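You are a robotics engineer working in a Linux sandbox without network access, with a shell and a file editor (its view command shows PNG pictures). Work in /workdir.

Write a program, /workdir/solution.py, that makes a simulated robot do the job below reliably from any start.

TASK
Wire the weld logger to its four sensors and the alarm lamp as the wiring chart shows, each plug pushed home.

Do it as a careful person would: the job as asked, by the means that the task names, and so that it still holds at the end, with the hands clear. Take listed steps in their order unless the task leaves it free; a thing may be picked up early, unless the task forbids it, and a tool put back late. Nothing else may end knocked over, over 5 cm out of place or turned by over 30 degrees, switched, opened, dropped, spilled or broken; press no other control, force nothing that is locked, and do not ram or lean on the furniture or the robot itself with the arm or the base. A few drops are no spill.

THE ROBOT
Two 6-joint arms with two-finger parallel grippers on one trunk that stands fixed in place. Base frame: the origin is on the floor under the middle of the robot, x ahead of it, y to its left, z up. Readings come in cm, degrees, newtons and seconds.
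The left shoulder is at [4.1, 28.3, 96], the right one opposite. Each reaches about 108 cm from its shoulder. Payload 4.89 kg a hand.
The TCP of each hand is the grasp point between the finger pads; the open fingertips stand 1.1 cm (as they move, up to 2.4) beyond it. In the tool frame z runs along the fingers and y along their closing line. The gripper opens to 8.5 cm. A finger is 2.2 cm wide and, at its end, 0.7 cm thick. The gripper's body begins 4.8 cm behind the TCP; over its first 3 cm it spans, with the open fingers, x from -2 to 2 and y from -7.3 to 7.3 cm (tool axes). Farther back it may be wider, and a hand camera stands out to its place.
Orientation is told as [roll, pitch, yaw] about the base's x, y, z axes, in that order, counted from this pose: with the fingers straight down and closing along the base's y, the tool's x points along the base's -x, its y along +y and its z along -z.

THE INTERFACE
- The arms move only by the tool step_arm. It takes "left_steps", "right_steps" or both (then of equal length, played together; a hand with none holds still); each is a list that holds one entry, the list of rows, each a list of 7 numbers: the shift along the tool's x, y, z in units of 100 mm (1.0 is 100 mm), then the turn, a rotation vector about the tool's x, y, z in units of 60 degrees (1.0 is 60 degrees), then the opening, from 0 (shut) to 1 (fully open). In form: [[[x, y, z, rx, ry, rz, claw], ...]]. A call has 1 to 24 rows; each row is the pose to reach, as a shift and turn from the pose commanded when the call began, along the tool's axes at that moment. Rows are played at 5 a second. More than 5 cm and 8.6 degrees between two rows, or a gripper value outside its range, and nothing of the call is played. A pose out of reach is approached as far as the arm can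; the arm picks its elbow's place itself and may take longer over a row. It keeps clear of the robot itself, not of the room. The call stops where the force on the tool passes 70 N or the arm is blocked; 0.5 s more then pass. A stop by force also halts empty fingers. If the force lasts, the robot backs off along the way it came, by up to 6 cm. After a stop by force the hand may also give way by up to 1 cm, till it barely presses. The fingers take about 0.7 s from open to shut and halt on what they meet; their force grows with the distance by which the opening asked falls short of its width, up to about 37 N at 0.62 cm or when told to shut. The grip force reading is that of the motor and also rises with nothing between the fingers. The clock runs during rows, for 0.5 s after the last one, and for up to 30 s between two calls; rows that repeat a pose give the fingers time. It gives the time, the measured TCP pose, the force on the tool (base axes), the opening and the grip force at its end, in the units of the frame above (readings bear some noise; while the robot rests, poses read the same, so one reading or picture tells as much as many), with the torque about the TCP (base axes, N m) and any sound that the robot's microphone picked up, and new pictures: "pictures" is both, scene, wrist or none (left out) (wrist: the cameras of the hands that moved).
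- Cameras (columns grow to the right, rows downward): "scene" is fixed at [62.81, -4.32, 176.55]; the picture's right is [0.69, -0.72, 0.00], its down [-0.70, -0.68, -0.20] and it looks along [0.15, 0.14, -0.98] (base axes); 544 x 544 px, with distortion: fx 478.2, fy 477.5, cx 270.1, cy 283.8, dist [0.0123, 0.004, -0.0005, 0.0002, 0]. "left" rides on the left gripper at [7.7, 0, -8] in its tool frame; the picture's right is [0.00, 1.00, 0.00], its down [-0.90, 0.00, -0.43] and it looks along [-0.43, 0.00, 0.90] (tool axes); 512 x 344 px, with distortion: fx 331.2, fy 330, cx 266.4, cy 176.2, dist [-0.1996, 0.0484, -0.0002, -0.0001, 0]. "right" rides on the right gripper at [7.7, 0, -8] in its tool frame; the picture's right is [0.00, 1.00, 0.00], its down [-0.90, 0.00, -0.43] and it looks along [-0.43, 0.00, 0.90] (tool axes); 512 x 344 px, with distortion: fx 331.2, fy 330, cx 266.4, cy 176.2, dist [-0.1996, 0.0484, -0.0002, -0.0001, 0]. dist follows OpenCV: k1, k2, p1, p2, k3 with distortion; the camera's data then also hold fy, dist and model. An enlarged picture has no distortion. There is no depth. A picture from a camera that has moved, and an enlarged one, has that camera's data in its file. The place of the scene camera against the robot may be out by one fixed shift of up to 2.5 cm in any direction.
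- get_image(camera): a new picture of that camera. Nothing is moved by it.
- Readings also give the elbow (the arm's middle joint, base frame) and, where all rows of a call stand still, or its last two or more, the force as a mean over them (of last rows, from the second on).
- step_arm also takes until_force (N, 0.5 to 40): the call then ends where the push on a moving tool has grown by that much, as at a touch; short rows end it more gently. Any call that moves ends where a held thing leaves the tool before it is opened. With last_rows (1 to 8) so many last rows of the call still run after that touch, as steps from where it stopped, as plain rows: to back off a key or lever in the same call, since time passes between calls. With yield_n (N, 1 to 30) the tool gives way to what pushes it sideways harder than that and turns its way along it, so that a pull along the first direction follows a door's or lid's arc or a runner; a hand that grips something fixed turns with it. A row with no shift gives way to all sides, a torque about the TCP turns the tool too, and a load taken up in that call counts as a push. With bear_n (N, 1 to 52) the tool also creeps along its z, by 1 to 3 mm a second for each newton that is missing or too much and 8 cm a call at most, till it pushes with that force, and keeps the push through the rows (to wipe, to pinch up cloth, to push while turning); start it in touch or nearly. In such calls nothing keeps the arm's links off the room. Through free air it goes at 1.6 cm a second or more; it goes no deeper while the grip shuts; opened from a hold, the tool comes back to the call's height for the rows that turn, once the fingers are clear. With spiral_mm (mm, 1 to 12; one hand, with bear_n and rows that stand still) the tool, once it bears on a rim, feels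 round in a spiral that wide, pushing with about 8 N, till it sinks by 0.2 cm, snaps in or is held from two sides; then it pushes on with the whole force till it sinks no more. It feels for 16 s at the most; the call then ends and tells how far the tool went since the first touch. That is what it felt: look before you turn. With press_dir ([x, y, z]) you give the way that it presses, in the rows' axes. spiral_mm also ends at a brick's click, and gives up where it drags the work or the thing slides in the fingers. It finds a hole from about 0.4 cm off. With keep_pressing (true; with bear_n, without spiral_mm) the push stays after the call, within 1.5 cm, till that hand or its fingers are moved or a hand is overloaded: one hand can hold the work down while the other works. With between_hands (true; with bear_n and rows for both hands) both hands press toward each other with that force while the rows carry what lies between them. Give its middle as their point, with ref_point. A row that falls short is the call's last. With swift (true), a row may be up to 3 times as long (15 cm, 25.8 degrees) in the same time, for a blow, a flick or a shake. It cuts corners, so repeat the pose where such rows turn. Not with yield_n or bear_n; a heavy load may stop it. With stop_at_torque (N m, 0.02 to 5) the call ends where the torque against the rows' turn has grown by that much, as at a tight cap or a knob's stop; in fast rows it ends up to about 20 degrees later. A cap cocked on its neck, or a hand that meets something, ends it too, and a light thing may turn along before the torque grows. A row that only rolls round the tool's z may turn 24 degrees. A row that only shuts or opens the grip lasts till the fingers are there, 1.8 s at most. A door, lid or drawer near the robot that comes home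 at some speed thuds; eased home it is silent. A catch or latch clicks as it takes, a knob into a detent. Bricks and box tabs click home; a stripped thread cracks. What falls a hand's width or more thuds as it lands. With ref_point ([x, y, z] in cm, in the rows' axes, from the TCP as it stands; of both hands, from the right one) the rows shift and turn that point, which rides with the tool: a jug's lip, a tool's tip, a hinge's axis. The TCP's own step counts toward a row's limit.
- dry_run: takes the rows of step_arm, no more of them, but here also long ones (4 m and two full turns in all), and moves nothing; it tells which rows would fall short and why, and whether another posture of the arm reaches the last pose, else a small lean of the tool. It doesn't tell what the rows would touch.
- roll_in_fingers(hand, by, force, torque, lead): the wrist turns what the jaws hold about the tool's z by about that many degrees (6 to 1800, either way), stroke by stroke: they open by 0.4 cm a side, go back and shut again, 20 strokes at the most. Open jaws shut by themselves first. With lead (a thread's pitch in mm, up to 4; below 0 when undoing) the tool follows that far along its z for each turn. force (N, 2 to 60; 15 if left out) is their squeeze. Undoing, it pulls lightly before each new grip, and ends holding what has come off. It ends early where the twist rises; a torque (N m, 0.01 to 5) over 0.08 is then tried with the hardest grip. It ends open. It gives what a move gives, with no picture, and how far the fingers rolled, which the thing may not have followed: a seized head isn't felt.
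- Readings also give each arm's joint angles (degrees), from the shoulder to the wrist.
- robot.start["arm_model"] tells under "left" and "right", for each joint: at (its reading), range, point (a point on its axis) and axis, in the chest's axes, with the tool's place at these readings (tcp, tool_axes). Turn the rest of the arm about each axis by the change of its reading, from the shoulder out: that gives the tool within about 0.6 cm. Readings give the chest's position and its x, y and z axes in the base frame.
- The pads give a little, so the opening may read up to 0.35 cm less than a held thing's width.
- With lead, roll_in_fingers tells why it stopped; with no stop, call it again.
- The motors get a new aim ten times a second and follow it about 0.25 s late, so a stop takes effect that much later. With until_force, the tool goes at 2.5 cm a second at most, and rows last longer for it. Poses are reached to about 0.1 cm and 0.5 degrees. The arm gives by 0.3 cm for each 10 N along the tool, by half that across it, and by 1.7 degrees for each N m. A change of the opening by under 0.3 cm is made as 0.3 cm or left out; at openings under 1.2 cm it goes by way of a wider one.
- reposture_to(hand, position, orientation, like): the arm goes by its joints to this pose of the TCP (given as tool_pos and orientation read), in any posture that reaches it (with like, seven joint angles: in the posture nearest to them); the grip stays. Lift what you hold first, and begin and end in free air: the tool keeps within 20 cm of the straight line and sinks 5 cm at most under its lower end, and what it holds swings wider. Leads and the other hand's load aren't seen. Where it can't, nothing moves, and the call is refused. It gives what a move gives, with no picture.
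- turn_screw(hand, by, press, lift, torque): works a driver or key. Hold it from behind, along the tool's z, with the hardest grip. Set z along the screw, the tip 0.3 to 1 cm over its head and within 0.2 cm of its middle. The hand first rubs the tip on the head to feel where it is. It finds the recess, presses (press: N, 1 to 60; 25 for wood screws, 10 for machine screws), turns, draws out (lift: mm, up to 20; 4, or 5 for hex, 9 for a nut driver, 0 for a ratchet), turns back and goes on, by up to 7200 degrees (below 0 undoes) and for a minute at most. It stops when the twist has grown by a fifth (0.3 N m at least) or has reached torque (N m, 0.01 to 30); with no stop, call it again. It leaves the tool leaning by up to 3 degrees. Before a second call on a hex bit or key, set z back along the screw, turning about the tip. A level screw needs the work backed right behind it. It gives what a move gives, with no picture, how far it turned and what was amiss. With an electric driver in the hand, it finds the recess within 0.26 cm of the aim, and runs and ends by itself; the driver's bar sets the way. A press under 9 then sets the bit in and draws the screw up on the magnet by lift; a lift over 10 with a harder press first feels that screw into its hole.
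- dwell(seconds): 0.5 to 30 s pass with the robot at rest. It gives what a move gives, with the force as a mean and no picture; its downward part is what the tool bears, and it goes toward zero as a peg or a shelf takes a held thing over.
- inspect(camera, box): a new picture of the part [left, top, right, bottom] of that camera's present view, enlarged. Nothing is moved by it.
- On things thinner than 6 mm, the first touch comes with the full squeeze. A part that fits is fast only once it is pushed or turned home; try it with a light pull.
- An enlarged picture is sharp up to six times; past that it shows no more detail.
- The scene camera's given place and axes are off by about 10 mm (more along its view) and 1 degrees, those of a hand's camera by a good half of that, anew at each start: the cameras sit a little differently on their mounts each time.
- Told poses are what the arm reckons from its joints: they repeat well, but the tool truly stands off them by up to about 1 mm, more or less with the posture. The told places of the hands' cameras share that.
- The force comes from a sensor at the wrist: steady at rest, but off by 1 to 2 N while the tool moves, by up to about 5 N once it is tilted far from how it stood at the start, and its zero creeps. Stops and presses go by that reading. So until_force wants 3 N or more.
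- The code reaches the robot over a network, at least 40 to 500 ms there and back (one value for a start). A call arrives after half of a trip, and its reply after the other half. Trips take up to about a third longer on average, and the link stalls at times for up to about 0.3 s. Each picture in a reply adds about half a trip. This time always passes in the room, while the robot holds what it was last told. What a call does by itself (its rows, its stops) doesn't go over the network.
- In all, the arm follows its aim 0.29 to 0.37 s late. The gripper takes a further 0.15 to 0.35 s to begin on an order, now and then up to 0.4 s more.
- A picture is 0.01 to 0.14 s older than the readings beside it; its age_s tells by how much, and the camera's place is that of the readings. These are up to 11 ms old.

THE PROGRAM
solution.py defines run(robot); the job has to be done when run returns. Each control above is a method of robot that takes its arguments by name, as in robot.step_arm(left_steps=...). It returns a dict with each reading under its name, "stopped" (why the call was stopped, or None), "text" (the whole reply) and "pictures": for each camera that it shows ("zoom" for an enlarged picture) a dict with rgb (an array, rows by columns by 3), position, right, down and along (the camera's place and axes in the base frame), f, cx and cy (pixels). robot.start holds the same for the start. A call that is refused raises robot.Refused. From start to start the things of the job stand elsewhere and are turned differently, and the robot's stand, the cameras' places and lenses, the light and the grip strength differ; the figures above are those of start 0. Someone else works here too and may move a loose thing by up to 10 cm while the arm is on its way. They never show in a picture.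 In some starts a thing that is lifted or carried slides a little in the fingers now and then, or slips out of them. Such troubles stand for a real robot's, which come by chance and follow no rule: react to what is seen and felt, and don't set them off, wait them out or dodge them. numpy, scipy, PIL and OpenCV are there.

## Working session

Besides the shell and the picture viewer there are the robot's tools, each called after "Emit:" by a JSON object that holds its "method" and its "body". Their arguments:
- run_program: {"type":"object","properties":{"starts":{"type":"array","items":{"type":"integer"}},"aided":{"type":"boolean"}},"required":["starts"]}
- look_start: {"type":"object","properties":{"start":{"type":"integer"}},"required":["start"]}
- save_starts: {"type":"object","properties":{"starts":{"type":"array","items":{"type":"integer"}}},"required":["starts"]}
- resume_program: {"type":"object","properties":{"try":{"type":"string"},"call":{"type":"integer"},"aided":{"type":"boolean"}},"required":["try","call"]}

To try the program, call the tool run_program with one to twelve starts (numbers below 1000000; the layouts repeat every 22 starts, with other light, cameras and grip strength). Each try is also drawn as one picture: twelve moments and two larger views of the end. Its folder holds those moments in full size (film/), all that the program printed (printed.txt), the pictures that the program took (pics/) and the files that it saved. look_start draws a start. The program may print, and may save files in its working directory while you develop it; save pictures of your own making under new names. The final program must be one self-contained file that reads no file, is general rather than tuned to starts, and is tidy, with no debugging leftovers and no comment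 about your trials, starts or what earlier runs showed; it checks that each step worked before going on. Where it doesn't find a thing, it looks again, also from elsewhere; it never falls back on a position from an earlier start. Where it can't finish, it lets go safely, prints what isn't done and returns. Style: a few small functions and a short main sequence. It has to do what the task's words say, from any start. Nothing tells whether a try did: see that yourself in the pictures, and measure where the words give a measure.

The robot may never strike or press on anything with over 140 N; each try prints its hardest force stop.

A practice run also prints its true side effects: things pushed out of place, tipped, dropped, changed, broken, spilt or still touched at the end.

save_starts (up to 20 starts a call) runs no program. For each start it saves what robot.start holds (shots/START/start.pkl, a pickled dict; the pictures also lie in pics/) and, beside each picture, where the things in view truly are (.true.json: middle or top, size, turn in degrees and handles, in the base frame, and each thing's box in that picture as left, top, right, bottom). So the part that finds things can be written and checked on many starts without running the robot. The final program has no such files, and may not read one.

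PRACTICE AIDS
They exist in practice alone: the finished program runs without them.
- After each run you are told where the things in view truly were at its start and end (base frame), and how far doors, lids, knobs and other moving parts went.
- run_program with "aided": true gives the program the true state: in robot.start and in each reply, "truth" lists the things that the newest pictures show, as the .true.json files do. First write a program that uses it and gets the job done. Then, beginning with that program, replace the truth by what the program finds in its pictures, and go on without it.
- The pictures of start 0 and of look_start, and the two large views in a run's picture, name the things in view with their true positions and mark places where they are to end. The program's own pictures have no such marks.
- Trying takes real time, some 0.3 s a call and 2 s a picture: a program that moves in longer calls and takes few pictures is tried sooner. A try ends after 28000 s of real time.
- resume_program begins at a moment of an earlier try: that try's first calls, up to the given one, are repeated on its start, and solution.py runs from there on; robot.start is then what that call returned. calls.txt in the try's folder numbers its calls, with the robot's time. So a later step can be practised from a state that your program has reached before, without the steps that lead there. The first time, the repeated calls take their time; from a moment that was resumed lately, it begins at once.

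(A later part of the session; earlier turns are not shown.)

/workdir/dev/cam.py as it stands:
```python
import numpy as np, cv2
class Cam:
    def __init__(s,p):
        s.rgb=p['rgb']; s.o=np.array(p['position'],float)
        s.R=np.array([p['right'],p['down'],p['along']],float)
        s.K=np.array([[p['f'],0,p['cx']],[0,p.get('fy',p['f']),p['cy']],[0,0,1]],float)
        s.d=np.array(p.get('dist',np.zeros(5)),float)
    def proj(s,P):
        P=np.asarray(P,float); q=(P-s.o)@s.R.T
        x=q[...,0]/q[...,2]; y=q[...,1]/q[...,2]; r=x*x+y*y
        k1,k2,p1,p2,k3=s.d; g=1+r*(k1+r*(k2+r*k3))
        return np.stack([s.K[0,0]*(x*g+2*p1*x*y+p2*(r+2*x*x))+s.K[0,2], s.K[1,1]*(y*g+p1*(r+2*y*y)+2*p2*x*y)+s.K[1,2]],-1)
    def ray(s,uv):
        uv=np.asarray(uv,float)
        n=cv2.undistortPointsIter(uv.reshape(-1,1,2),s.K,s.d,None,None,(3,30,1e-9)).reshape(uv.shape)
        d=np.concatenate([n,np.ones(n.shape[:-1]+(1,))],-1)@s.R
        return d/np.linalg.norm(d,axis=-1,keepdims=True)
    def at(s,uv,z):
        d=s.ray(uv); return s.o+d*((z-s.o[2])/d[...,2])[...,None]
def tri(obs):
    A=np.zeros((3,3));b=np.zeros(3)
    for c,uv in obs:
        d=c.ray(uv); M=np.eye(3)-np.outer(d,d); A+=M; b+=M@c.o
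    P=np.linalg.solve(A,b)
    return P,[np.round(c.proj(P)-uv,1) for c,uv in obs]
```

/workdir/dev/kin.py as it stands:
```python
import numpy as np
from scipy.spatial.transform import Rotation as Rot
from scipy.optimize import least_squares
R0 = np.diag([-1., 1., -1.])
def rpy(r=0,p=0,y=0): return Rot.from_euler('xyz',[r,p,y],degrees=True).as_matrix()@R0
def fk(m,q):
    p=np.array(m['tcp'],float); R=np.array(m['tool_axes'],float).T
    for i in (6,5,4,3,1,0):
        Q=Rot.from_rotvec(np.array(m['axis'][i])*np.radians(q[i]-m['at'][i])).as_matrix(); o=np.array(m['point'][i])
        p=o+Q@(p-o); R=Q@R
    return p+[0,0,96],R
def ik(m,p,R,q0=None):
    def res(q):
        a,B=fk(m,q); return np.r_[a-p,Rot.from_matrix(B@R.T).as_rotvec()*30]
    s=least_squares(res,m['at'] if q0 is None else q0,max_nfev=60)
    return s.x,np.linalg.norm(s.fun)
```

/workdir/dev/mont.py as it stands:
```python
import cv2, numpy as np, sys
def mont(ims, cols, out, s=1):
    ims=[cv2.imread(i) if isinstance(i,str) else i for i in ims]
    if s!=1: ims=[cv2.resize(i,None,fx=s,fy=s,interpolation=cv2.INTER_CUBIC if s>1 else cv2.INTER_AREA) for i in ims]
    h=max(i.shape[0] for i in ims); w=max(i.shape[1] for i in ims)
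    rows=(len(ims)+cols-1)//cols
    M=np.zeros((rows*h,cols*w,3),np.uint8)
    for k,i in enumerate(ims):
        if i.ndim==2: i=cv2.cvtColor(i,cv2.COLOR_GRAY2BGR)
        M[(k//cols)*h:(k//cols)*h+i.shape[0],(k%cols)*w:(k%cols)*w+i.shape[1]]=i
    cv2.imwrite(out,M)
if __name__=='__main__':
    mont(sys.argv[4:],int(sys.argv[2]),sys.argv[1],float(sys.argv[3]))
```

Emit:
{"method": "run_program", "body": {"starts": [0,4,20,11,17,19], "aided": true}}

```text
start 0: the program ran to its end; ended at 56 s after 23 calls; force stops 0; side effects: none; picture: runs/005_start0/film.png
truly, at the start (base frame, cm): red lead middle [69.3, 17.2, 74.3]; red plug middle [68.7, 0.6, 74.7], turned 17.0 degrees; red plug middle [72.6, 1.0, 74.7], turned 18.0 degrees; blue lead middle [73.8, 30.1, 74.4]; blue plug middle [69.0, 14.4, 74.7], turned 164.0 degrees; blue plug middle [73.6, 13.2, 74.8], turned -151.0 degrees; green lead middle [76.8, 19.2, 74.4]; green plug middle [78.6, 2.6, 74.7], turned -172.0 degrees; green plug middle [82.4, 3.6, 74.7], turned -169.0 degrees; yellow lead middle [66.8, -25.2, 74.3]; yellow plug middle [66.3, -8.6, 74.7], turned 5.0 degrees; yellow plug middle [70.3, -9.0, 74.7], turned 59.0 degrees; white lead middle [81.6, -33.9, 74.3]; white plug middle [78.9, -17.5, 74.7], turned 37.0 degrees; white plug middle [82.9, -17.4, 74.7], turned 18.0 degrees
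truly, at the end (base frame, cm): red lead middle [69.3, 17.2, 74.3]; red plug middle [68.7, 0.6, 74.7], turned 17.0 degrees; red plug middle [72.6, 1.0, 74.7], turned 18.0 degrees; blue lead middle [73.8, 30.1, 74.4]; blue plug middle [69.0, 14.4, 74.7], turned 164.0 degrees; blue plug middle [73.6, 13.2, 74.8], turned -151.0 degrees; green lead middle [76.8, 19.2, 74.4]; green plug middle [78.6, 2.6, 74.7], turned -172.0 degrees; green plug middle [82.4, 3.6, 74.7], turned -169.0 degrees; yellow lead middle [66.8, -25.2, 74.3]; yellow plug middle [66.3, -8.6, 74.7], turned 5.0 degrees; yellow plug middle [70.3, -9.0, 74.7], turned 59.0 degrees; white lead middle [81.6, -33.9, 74.3]; white plug middle [78.9, -17.5, 74.7], turned 37.0 degrees; white plug middle [82.9, -17.4, 74.7], turned 18.0 degrees

start 4: the program ran to its end; ended at 64 s after 23 calls; force stops 0; side effects: none; picture: runs/005_start4/film.png
truly, at the start (base frame, cm): red lead middle [69.2, 19.7, 74.3]; red plug middle [66.8, 3.3, 74.7], turned 80.0 degrees; red plug middle [70.8, 3.2, 74.7], turned 162.0 degrees; blue lead middle [83.6, 8.1, 74.4]; blue plug middle [77.4, -6.3, 74.7], turned -1.0 degrees; blue plug middle [81.2, -8.9, 74.7], turned -16.0 degrees; green lead middle [86.0, 18.6, 74.4]; green plug middle [83.4, 1.9, 74.7], turned 175.0 degrees; green plug middle [89.7, 2.3, 74.7], turned 169.0 degrees; yellow lead middle [78.0, -44.2, 74.5]; yellow plug middle [69.3, -30.2, 74.7], turned -144.0 degrees; yellow plug middle [74.3, -28.4, 74.7], turned -162.0 degrees; white lead middle [85.4, -36.7, 74.3]; white plug middle [79.1, -21.5, 74.7], turned -163.0 degrees; white plug middle [83.2, -20.1, 74.7], turned 30.0 degrees
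truly, at the end (base frame, cm): red lead middle [69.2, 19.7, 74.3]; red plug middle [66.8, 3.3, 74.7], turned 80.0 degrees; red plug middle [70.8, 3.2, 74.7], turned 162.0 degrees; blue lead middle [83.6, 8.1, 74.4]; blue plug middle [77.4, -6.3, 74.7], turned -1.0 degrees; blue plug middle [81.2, -8.9, 74.7], turned -16.0 degrees; green lead middle [86.0, 18.6, 74.4]; green plug middle [83.4, 1.9, 74.7], turned 175.0 degrees; green plug middle [89.7, 2.3, 74.7], turned 169.0 degrees; yellow lead middle [78.0, -44.2, 74.5]; yellow plug middle [69.3, -30.2, 74.7], turned -144.0 degrees; yellow plug middle [74.3, -28.4, 74.7], turned -162.0 degrees; white lead middle [85.4, -36.7, 74.3]; white plug middle [79.1, -21.5, 74.7], turned -163.0 degrees; white plug middle [83.2, -20.1, 74.7], turned 30.0 degrees

start 20: the program ran to its end; ended at 56 s after 23 calls; force stops 0; side effects: none; picture: runs/005_start20/film.png
truly, at the start (base frame, cm): red lead middle [60.9, 16.0, 74.2]; red plug middle [65.1, -0.1, 74.7], turned -160.0 degrees; red plug middle [68.8, 1.4, 74.7], turned -160.0 degrees; blue lead middle [69.4, 26.3, 74.3]; blue plug middle [68.0, 9.8, 74.7], turned 26.0 degrees; blue plug middle [72.0, 9.9, 74.7], turned 39.0 degrees; green lead middle [82.9, 26.4, 74.3]; green plug middle [80.8, 11.6, 74.7], turned -13.0 degrees; green plug middle [81.7, 9.9, 74.7], turned 110.0 degrees; yellow lead middle [68.3, -29.5, 74.3]; yellow plug middle [66.2, -13.1, 74.7], turned 10.0 degrees; yellow plug middle [70.2, -13.0, 74.7], turned 65.0 degrees; white lead middle [77.9, -24.4, 74.3]; white plug middle [76.8, -7.8, 74.7], turned 32.0 degrees; white plug middle [80.8, -8.0, 74.7], turned 13.0 degrees
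truly, at the end (base frame, cm): red lead middle [60.9, 16.0, 74.2]; red plug middle [65.1, -0.1, 74.7], turned -160.0 degrees; red plug middle [68.8, 1.4, 74.7], turned -160.0 degrees; blue lead middle [69.4, 26.3, 74.3]; blue plug middle [68.0, 9.8, 74.7], turned 26.0 degrees; blue plug middle [72.0, 9.9, 74.7], turned 39.0 degrees; green lead middle [82.9, 26.4, 74.3]; green plug middle [80.8, 11.6, 74.7], turned -13.0 degrees; green plug middle [81.7, 9.9, 74.7], turned 110.0 degrees; yellow lead middle [68.3, -29.5, 74.3]; yellow plug middle [66.2, -13.1, 74.7], turned 10.0 degrees; yellow plug middle [70.2, -13.0, 74.7], turned 65.0 degrees; white lead middle [77.9, -24.4, 74.3]; white plug middle [76.8, -7.8, 74.7], turned 32.0 degrees; white plug middle [80.8, -8.0, 74.7], turned 13.0 degrees

start 11: the program ran to its end; ended at 58 s after 23 calls; force stops 0; side effects: none; picture: runs/005_start11/film.png
truly, at the start (base frame, cm): red lead middle [63.8, 21.8, 73.0]; red plug middle [65.9, 5.6, 74.8], turned -160.0 degrees; red plug middle [70.2, 6.9, 74.7], turned -161.0 degrees; blue lead middle [61.2, 9.7, 70.2]; blue plug middle [67.5, -3.4, 74.8], turned 26.0 degrees; blue plug middle [70.8, -1.1, 74.9], turned 172.0 degrees; green lead middle [81.3, 5.1, 74.3]; green plug middle [77.5, -11.1, 74.7], turned 33.0 degrees; green plug middle [81.5, -11.6, 74.7], turned 9.0 degrees; yellow lead middle [71.9, -46.2, 74.3]; yellow plug middle [72.2, -29.6, 74.7], turned 2.0 degrees; yellow plug middle [76.2, -30.2, 74.7], turned 57.0 degrees; white lead middle [80.2, -37.8, 74.3]; white plug middle [81.2, -21.3, 74.7], turned 25.0 degrees; white plug middle [85.1, -22.0, 74.7], turned 6.0 degrees
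truly, at the end (base frame, cm): red lead middle [63.8, 21.8, 73.0]; red plug middle [65.9, 5.6, 74.8], turned -160.0 degrees; red plug middle [70.2, 6.9, 74.7], turned -161.0 degrees; blue lead middle [61.2, 9.7, 70.2]; blue plug middle [67.5, -3.4, 74.8], turned 26.0 degrees; blue plug middle [70.8, -1.1, 74.9], turned 172.0 degrees; green lead middle [81.3, 5.1, 74.3]; green plug middle [77.5, -11.1, 74.7], turned 33.0 degrees; green plug middle [81.5, -11.6, 74.7], turned 9.0 degrees; yellow lead middle [71.9, -46.2, 74.3]; yellow plug middle [72.2, -29.6, 74.7], turned 2.0 degrees; yellow plug middle [76.2, -30.2, 74.7], turned 57.0 degrees; white lead middle [80.2, -37.8, 74.3]; white plug middle [81.2, -21.3, 74.7], turned 25.0 degrees; white plug middle [85.1, -22.0, 74.7], turned 6.0 degrees

start 17: the program ran to its end; ended at 62 s after 23 calls; force stops 0; side effects: none; picture: runs/005_start17/film.png
truly, at the start (base frame, cm): red lead middle [65.1, 39.2, 74.4]; red plug middle [61.3, 22.9, 74.8], turned 172.0 degrees; red plug middle [65.3, 22.7, 74.7], turned 175.0 degrees; blue lead middle [66.1, 27.8, 74.3]; blue plug middle [62.7, 11.4, 74.7], turned 36.0 degrees; blue plug middle [66.7, 11.3, 74.7], turned 107.0 degrees; green lead middle [73.9, 31.4, 74.3]; green plug middle [75.8, 14.9, 74.7], turned 156.0 degrees; green plug middle [79.6, 15.8, 74.7], turned 142.0 degrees; yellow lead middle [68.0, -25.5, 74.3]; yellow plug middle [65.4, -9.1, 74.7], turned 14.0 degrees; yellow plug middle [69.4, -9.0, 74.7], turned 66.0 degrees; white lead middle [72.5, -10.0, 74.3]; white plug middle [72.5, 6.8, 74.7], turned -2.0 degrees; white plug middle [76.2, 5.2, 74.7], turned -16.0 degrees
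truly, at the end (base frame, cm): red lead middle [65.1, 39.2, 74.4]; red plug middle [61.3, 22.9, 74.8], turned 172.0 degrees; red plug middle [65.3, 22.7, 74.7], turned 175.0 degrees; blue lead middle [66.1, 27.8, 74.3]; blue plug middle [62.7, 11.4, 74.7], turned 36.0 degrees; blue plug middle [66.7, 11.3, 74.7], turned 107.0 degrees; green lead middle [73.9, 31.4, 74.3]; green plug middle [75.8, 14.9, 74.7], turned 156.0 degrees; green plug middle [79.6, 15.8, 74.7], turned 142.0 degrees; yellow lead middle [68.0, -25.5, 74.3]; yellow plug middle [65.4, -9.1, 74.7], turned 14.0 degrees; yellow plug middle [69.4, -9.0, 74.7], turned 66.0 degrees; white lead middle [72.5, -10.0, 74.3]; white plug middle [72.5, 6.8, 74.7], turned -2.0 degrees; white plug middle [76.2, 5.2, 74.7], turned -16.0 degrees

start 19: the program ran to its end; ended at 55 s after 23 calls; force stops 0; side effects: none; picture: runs/005_start19/film.png
truly, at the start (base frame, cm): red lead middle [80.8, 17.0, 74.3]; red plug middle [74.8, 1.5, 74.7], turned 96.0 degrees; red plug middle [78.7, 0.5, 74.7], turned 96.0 degrees; blue lead middle [68.8, 16.9, 74.3]; blue plug middle [66.6, 0.4, 74.7], turned 13.0 degrees; blue plug middle [70.6, 0.4, 74.7], turned 37.0 degrees; green lead middle [80.6, 32.6, 74.4]; green plug middle [79.9, 16.6, 74.7], turned 38.0 degrees; green plug middle [83.9, 16.0, 74.7], turned 8.0 degrees; yellow lead middle [58.2, -32.3, 73.0]; yellow plug middle [64.2, -17.1, 74.7], turned -33.0 degrees; yellow plug middle [67.7, -19.2, 74.7], turned -32.0 degrees; white lead middle [81.8, -36.7, 74.3]; white plug middle [79.5, -21.0, 74.7], turned 43.0 degrees; white plug middle [83.3, -19.9, 74.7], turned 24.0 degrees
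truly, at the end (base frame, cm): red lead middle [80.8, 17.0, 74.3]; red plug middle [74.8, 1.5, 74.7], turned 96.0 degrees; red plug middle [78.7, 0.5, 74.7], turned 96.0 degrees; blue lead middle [68.8, 16.9, 74.3]; blue plug middle [66.6, 0.4, 74.7], turned 13.0 degrees; blue plug middle [70.6, 0.4, 74.7], turned 37.0 degrees; green lead middle [80.6, 32.6, 74.4]; green plug middle [79.9, 16.6, 74.7], turned 38.0 degrees; green plug middle [83.9, 16.0, 74.7], turned 8.0 degrees; yellow lead middle [58.2, -32.3, 73.0]; yellow plug middle [64.2, -17.1, 74.7], turned -33.0 degrees; yellow plug middle [67.7, -19.2, 74.7], turned -32.0 degrees; white lead middle [81.8, -36.7, 74.3]; white plug middle [79.5, -21.0, 74.7], turned 43.0 degrees; white plug middle [83.3, -19.9, 74.7], turned 24.0 degrees
```

```bash
cd /workdir; cat runs/005_start*/printed.txt | head; python3 - <<'E'
import sys; sys.path.insert(0,'dev')
import pickle
from mont import mont
o=pickle.load(open('runs/005_start20/out.pkl','rb'))
mont([o[f'left{k}']['pictures']['left']['rgb'][...,::-1] for k in (0,1,2,3,4,5,6,7,'_closed')],3,'v/a.png')
E
```

```text
(no output)
```

View /workdir/v/a.png

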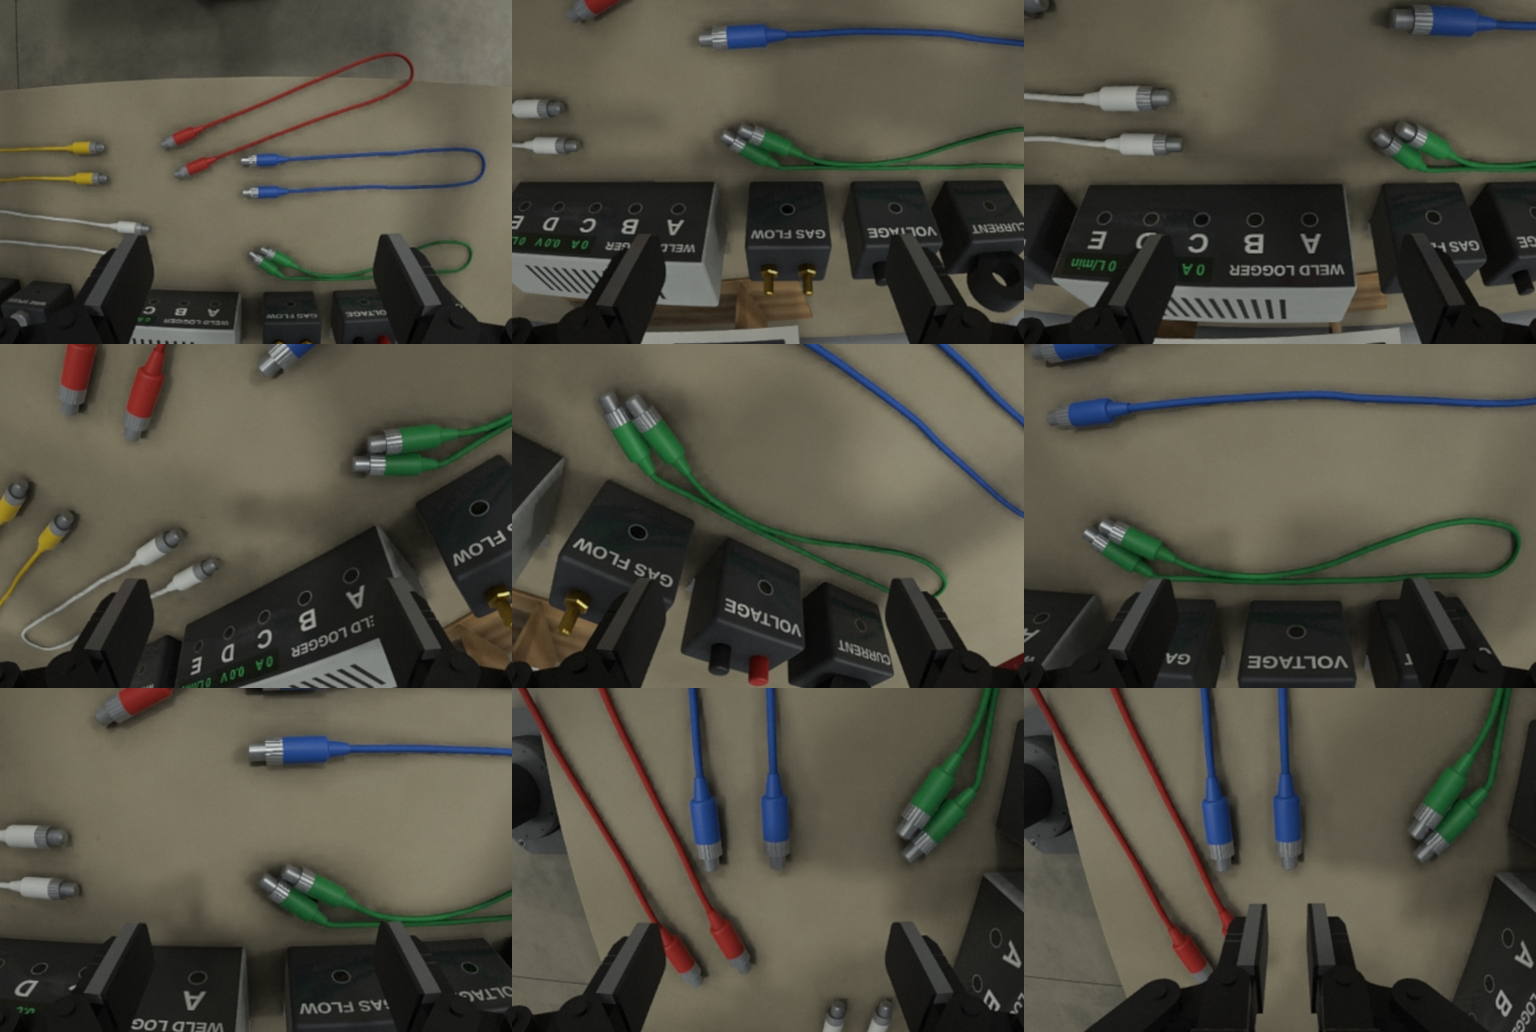

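```bash
cd /workdir; cat > dev/cal0.py <<'E'
import sys; sys.path.insert(0,'dev')
from cam import *
from kin import rpy
import pickle
from scipy import ndimage as ndi
from scipy.optimize import least_squares
from scipy.spatial.transform import Rotation as Rot
def sample(img,uv):
    sh=uv.shape[:-1]; uv=uv.reshape(-1,uv.shape[-2],2).astype(np.float32)
    return cv2.remap(img,uv[...,0],uv[...,1],cv2.INTER_LINEAR,borderValue=np.nan).reshape(sh)
def ringscore(c,P,r=0.57,yaw=0,n=16):
    g=np.log(c.rgb.astype(np.float32).mean(2)+15)
    a=np.arange(n)*2*np.pi/n
    U=np.stack([-np.sin(yaw)*np.cos(a),np.cos(yaw)*np.cos(a),np.sin(a)],-1)
    out=[]
    for u in U:
        v=[sample(g,c.proj(P+u*k)) for k in (r*.55,r,r*1.45)]
        out.append(v[1]-np.maximum(v[0],v[2]))
    out=np.nan_to_num(np.array(out),nan=-1)
    return np.sort(out,0)[:n*3//4].mean(0)
if __name__=='__main__':
    from mont import mont
    o=pickle.load(open(sys.argv[1],'rb'))
    X,Y=np.meshgrid(np.arange(80,95,.08),np.arange(42,-48,-.08),indexing='ij')
    P=np.stack([X,Y,X*0+77],-1)
    ims=[]
    for side in ('left','right'):
        for k in range(1,7):
            c=Cam(o[f'{side}{k}']['pictures'][side]); s=ringscore(c,P)
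            pk=(s==ndi.maximum_filter(s,15))&(s>.03)
            print(side,k,[(round(x,1),round(y,1),round(v,2)) for x,y,v in sorted(zip(X[pk].tolist(),Y[pk].tolist(),s[pk].tolist()),key=lambda t:-t[1])])
E
time python3 dev/cal0.py runs/005_start20/out.pkl
```

```text
left 1 [(90.0, 33.9, 0.07), (86.2, 31.9, 0.13), (90.2, 24.8, 0.15), (86.3, 22.4, 0.33), (86.3, 12.9, 0.37), (86.4, 3.3, 0.3), (88.2, 2.6, 0.08), (86.4, -0.7, 0.34), (86.4, -4.7, 0.25), (86.4, -8.7, 0.2), (93.2, -9.8, 0.04), (89.3, -11.4, 0.07), (86.4, -12.8, 0.19)]
left 2 [(91.6, 24.2, 0.1), (90.5, 14.8, 0.06), (86.4, 13.0, 0.36), (88.9, 3.5, 0.06), (86.5, 3.4, 0.44), (86.5, -0.7, 0.43), (86.5, -4.7, 0.42), (86.6, -8.8, 0.36), (90.1, -10.6, 0.08), (86.5, -12.8, 0.36)]
left 3 [(86.1, 12.7, 0.46), (90.3, 10.2, 0.03), (86.1, 3.2, 0.4), (87.8, 2.6, 0.06), (92.7, 0.6, 0.09), (86.1, -0.8, 0.42), (92.7, -1.6, 0.07), (86.1, -4.9, 0.3), (86.1, -8.9, 0.21), (86.1, -12.8, 0.15), (92.2, -15.0, 0.05), (86.0, -22.2, 0.04)]
left 4 [(89.8, 34.9, 0.15), (89.7, 32.5, 0.04), (86.2, 32.1, 0.13), (89.8, 25.4, 0.19), (86.3, 22.6, 0.38), (89.8, 21.4, 0.05), (86.4, 13.0, 0.44)]
left 5 [(89.2, 23.1, 0.28), (86.1, 22.4, 0.34), (86.2, 3.4, 0.24)]
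left 6 [(89.2, 25.9, 0.17), (89.2, 23.2, 0.14), (86.0, 22.4, 0.26), (86.1, 12.9, 0.43), (86.1, 3.4, 0.39), (87.5, 3.0, 0.07), (86.2, -8.7, 0.34)]
right 1 [(86.9, 1.1, 0.13), (86.9, -3.1, 0.22), (87.0, -7.4, 0.24), (94.4, -7.8, 0.22), (88.4, -11.2, 0.03), (87.0, -11.8, 0.24), (87.1, -22.0, 0.19), (90.4, -31.0, 0.09), (87.2, -32.3, 0.14), (90.4, -33.7, 0.09)]
right 2 [(90.2, 7.0, 0.07), (87.3, 5.0, 0.19), (90.9, 2.4, 0.03), (87.4, 0.6, 0.22), (87.4, -3.8, 0.21), (87.4, -8.2, 0.2), (87.5, -12.6, 0.24), (92.7, -13.2, 0.05), (87.6, -23.2, 0.15), (92.4, -35.5, 0.11)]
right 3 [(89.0, 8.1, 0.06), (87.0, 5.4, 0.06), (89.6, 3.8, 0.05), (88.5, 2.7, 0.03), (87.0, 1.0, 0.14), (87.1, -3.3, 0.14), (94.9, -7.3, 0.04), (87.1, -7.8, 0.19), (95.0, -8.2, 0.17), (87.2, -12.2, 0.17), (87.4, -22.6, 0.08)]
right 4 [(87.1, -21.8, 0.14), (90.2, -31.0, 0.12), (87.2, -32.2, 0.12), (90.2, -33.9, 0.11)]
right 5 [(87.1, -21.2, 0.1), (89.9, -28.6, 0.12), (87.2, -31.4, 0.12), (89.9, -31.4, 0.13), (90.0, -33.0, 0.04)]
right 6 [(87.1, 1.3, 0.17), (88.4, -7.1, 0.05), (87.2, -7.6, 0.17), (87.2, -12.0, 0.14), (87.3, -22.4, 0.15), (90.1, -32.5, 0.04), (87.4, -32.9, 0.13), (90.2, -35.3, 0.1)]
real	0m4.974s
user	0m4.393s
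sys	0m0.702s
```

```bash
cd /workdir; cat > dev/cal1.py <<'E'
import sys; sys.path.insert(0,'dev')
from cal0 import *
import copy
OFF=np.array([36.5,27,17.5,8,4,0,-4,-8,-17.5,-27])
def corrected(c,m):
    d=copy.copy(c); d.o=c.o+c.R.T@m[:3]; d.R=Rot.from_rotvec(m[3:6],degrees=True).as_matrix()@c.R
    if len(m)>6: d.K=c.K.copy(); d.K[0,0]*=1+m[6]/100; d.K[1,1]*=1+m[6]/100
    return d
def rowpts(r,off=OFF):
    a=np.radians(r[3]); return np.array(r[:3])+np.outer(off,[-np.sin(a),np.cos(a),0])
def findrow(c):
    best=(-9,)
    xs=np.arange(80,97,.1); ys=np.arange(-60,60,.1)
    X,Y=np.meshgrid(xs,ys,indexing='ij')
    s=ringscore(c,np.stack([X,Y,X*0+77],-1))
    s=ndi.gaussian_filter(ndi.maximum_filter(np.clip(s,0,.15),5),1.5)
    X0,Y0=np.meshgrid(np.arange(82,95,.2),np.arange(-22,14,.2),indexing='ij')
    for sc in np.arange(.92,1.09,.02):
        for a in np.arange(-6,6.1,1):
            P=rowpts([0,0,0,a],OFF*sc)
            t=sum(cv2.remap(s.astype(np.float32),((Y0+p[1]+60)*10).astype(np.float32),((X0+p[0]-80)*10).astype(np.float32),1) for p in P)
            i=np.unravel_index(t.argmax(),t.shape)
            if t[i]>best[0]: best=(t[i],X0[i],Y0[i],a,sc)
    t,x,y,a,sc=best
    p=c.o+(np.array([x,y,77])-c.o)/sc
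    return np.array([*p,a]),t
def refine(c,p,yaw,rng):
    a=np.radians(yaw); u=np.array([-np.sin(a),np.cos(a),0])
    uv=c.proj(p)
    if not (12<uv[0]<500 and 12<uv[1]<332): return None
    for st,r in ((.05,rng),(.01,.08)):
        g=np.arange(-r,r+1e-6,st); A,B=np.meshgrid(g,g)
        P=p+A[...,None]*u+B[...,None]*[0,0,1]
        s=ndi.gaussian_filter(ringscore(c,P,yaw=a,n=32),1 if st>.02 else 2); i=np.unravel_index(s.argmax(),s.shape); p=P[i]
    return c.proj(p),s[i]
def solve(o,side,views,free=False):
    cams=[Cam(o[f'{side}{k}']['pictures'][side]) for k in views]
    r,t=findrow(cams[0]); m=np.zeros(6+free); d=np.zeros((10,3))
    for rng in (1.,.4):
        obs=[]
        for c in cams:
            cc=corrected(c,m)
            for j,p in enumerate(rowpts(r)):
                q=refine(cc,p,r[3],rng)
                if q and q[1]>.05: obs.append((c,j,q[0],q[1]))
        def res(x):
            P=rowpts(x[:4]); m=x[4:10+free]
            if free: P=P+x[11:].reshape(10,3)
            e=[(corrected(c,m).proj(P[j])-uv)*np.linalg.norm(P[j]-c.o)/330/.03 for c,j,uv,s in obs]
            return np.r_[np.ravel(e),m[:6]/.6,x[10:]/1]
        S=least_squares(res,np.r_[r,m,d.ravel() if free else []],loss='soft_l1'); r=S.x[:4]; m=S.x[4:10+free]
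    e=S.fun[:2*len(obs)].reshape(-1,2)*.3
    sd=np.sqrt(np.diag(np.linalg.inv(S.jac.T@S.jac)))
    return r,m,e,obs,sd,S.x[11:],t
if __name__=='__main__':
    np.set_printoptions(precision=2,suppress=True,linewidth=200)
    for f in sys.argv[1:]:
        o=pickle.load(open(f,'rb'))
        for side in ('left','right'):
            r,m,e,obs,sd,d,t=solve(o,side,range(1,8))
            print(f[5:17],side[0],'row',r,'m',m,'n',len(e),'med mm %.2f max %.2f'%(np.median(np.hypot(*e.T)),np.hypot(*e.T).max()),'t %.2f'%t)
        print('  sd',sd)
    r,m,e,obs,sd,d,t=solve(o,'left',range(1,8),True); print(r,m,d.reshape(10,3).T)
E
time python3 dev/cal1.py runs/005_start*/out.pkl
```

```text
005_start0/o l row [86.07 -4.48 77.78 -0.01] m [-0.38  0.54 -1.51  0.64 -0.52  0.45] n 32 med mm 0.17 max 0.68 t 1.00
005_start0/o r row [86.04 -4.43 77.79 -0.03] m [ 0.22  0.15  0.91  0.03 -0.08 -0.51] n 28 med mm 0.16 max 0.69 t 0.69
  sd [0.03 0.03 0.06 0.1  0.04 0.04 0.05 0.13 0.08 0.08]
005_start11/ l row [ 91.   -14.27  77.64   0.1 ] m [ 0.22 -0.21  0.04 -0.17  0.11  0.2 ] n 19 med mm 0.20 max 0.43 t 0.73
005_start11/ r row [ 91.01 -14.36  77.62   0.01] m [-0.53  0.15 -1.99 -0.59  0.    0.09] n 22 med mm 0.19 max 0.40 t 0.81
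  sd [0.03 0.05 0.11 0.13 0.06 0.07 0.08 0.11 0.1  0.09]
005_start17/ l row [86.01  5.58 77.7  -0.07] m [ 0.3   0.36 -0.32 -0.05  0.12 -0.85] n 34 med mm 0.20 max 0.51 t 1.03
005_start17/ r row [85.97  5.63 77.75 -0.07] m [-0.29 -0.35 -0.7  -0.02 -0.21 -0.2 ] n 21 med mm 0.13 max 0.34 t 0.55
  sd [0.05 0.04 0.07 0.12 0.05 0.05 0.06 0.1  0.1  0.1 ]
005_start19/ l row [85.94 -4.52 77.71 -0.09] m [ 0.13 -0.72  0.43  0.11 -0.11  0.08] n 30 med mm 0.17 max 0.52 t 0.68
005_start19/ r row [85.98 -4.63 77.75 -0.04] m [ 0.16  0.37  0.47 -0.12  0.13 -0.52] n 29 med mm 0.15 max 0.34 t 0.76
  sd [0.03 0.03 0.06 0.09 0.04 0.04 0.04 0.09 0.08 0.08]
005_start20/ l row [85.9  -4.51 77.62 -0.13] m [ 0.22  0.09 -0.57  0.19  0.15 -0.25] n 31 med mm 0.15 max 0.32 t 1.06
005_start20/ r row [85.91 -4.6  77.56 -0.01] m [-0.11 -0.19  0.92  0.03  0.2  -0.45] n 30 med mm 0.12 max 0.47 t 0.74
  sd [0.03 0.03 0.06 0.09 0.04 0.04 0.04 0.09 0.07 0.07]
005_start4/o l row [ 91.01 -14.39  77.76   0.18] m [-0.06 -0.48 -0.09 -0.54 -0.55 -0.2 ] n 19 med mm 0.10 max 0.87 t 0.62
005_start4/o r row [ 90.85 -14.55  77.61   0.04] m [-0.17  0.29  0.16 -0.02  0.34  0.24] n 20 med mm 0.15 max 0.33 t 0.70
  sd [0.03 0.09 0.27 0.21 0.05 0.16 0.19 0.11 0.13 0.14]
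[ 91.12 -14.44  77.82   0.36] [-0.06 -0.43 -0.13 -0.52 -0.56 -0.18 -0.11] [[-0.05  0.09 -0.05 -0.05  0.19 -0.09 -0.03  0.    0.    0.  ]
 [ 0.03  0.07  0.05  0.03 -0.18  0.03 -0.04  0.    0.    0.  ]
 [ 0.07 -0.04  0.04  0.02 -0.12  0.03  0.    0.    0.    0.  ]]
real	0m21.240s
user	0m21.077s
sys	0m0.786s
```

```bash
cd /workdir; cat > dev/col0.py <<'E'
import sys; sys.path.insert(0,'dev')
from cal1 import *
np.set_printoptions(precision=2,suppress=True,linewidth=200)
import json
rows={}
for s in range(22):
    st=pickle.load(open(f'shots/{s}/start.pkl','rb'))
    for side in ('left','right'):
        c=Cam(st['pictures'][side]); T=json.load(open(f'shots/{s}/pics/000_{side}.true.json'))['things']
        L=np.log(cv2.GaussianBlur(c.rgb.astype(np.float32),(0,0),.8)+8)
        X,Y=np.meshgrid(np.arange(64,78,.3),np.arange(-15,15,.3)+c.o[1]); uv=c.proj(np.stack([X,Y,X*0+74],-1)).astype(int).reshape(-1,2)
        uv=uv[(uv[:,0]>0)&(uv[:,0]<512)&(uv[:,1]>0)&(uv[:,1]<344)]
        v=L[uv[:,1],uv[:,0]]; F=lambda v:np.stack([v[...,0]-v[...,1],v[...,2]-v[...,1],v[...,1]],-1)
        tab=np.median(F(v),0); rows.setdefault('tab',[]).append(tab); rows.setdefault('tabsd',[]).append(1.48*np.median(abs(F(v)-tab),0))
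        for t in T:
            if 'plug' in t['name'] and 'box' in t:
                l,u,r,b=t['box']
                if r-l<25 or l<5 or r>505 or b>235: continue
                rows.setdefault(t['name'],[]).append(F(L[(u+b)//2,(l+r)//2])-tab)
for k,v in rows.items(): print(k,len(v),np.percentile(v,[2,10,50,90,98],axis=0).T.ravel())
E
python3 dev/col0.py
```

```text
tab 44 [ 0.03  0.05  0.07  0.12  0.14 -0.21 -0.19 -0.17 -0.14 -0.13  4.61  4.69  4.8   4.94  5.  ]
tabsd 44 [0.   0.01 0.01 0.01 0.02 0.01 0.01 0.01 0.02 0.02 0.04 0.06 0.12 0.21 0.24]
red plug 70 [ 0.69  0.71  0.8   1.    1.02  0.06  0.07  0.11  0.12  0.13 -0.96 -0.87 -0.49 -0.28 -0.19]
blue plug 57 [-0.58 -0.55 -0.4  -0.35 -0.31  0.59  0.61  0.66  0.75  0.77 -0.47 -0.4  -0.15  0.06  0.14]
yellow plug 57 [ 0.07  0.08  0.09  0.1   0.1  -1.04 -0.97 -0.82 -0.75 -0.68  0.22  0.26  0.38  0.53  0.56]
white plug 27 [-0.08 -0.07 -0.07 -0.06 -0.06  0.14  0.14  0.14  0.15  0.16  0.19  0.29  0.5   0.57  0.58]
green plug 31 [-1.   -0.98 -0.72 -0.64 -0.48 -0.42 -0.42 -0.29 -0.23 -0.12 -0.25 -0.05  0.07  0.24  0.29]
```

```bash
cd /workdir; cat > dev/col1.py <<'E'
import sys; sys.path.insert(0,'dev')
from cal1 import *
from mont import mont
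ims=[]
for s in (19,4):
  o=pickle.load(open(f'runs/005_start{s}/out.pkl','rb'))
  for key in ('right0','right7'):
    rgb=o[key]['pictures']['right']['rgb']
    L=np.log(cv2.GaussianBlur(rgb.astype(np.float32),(0,0),.8)+8)
    u=L[...,0]-L[...,1]; v=L[...,2]-L[...,1]
    if key=='right0': u0=np.median(u[100:230]); v0=np.median(v[100:230])
    ims+=[rgb[...,::-1],np.clip((v-v0)*600+80,0,255).astype(np.uint8),np.clip((u-u0)*600+128,0,255).astype(np.uint8)]
mont(ims,3,'v/a.png')
E
python3 dev/col1.py
```

```text
(no output)
```

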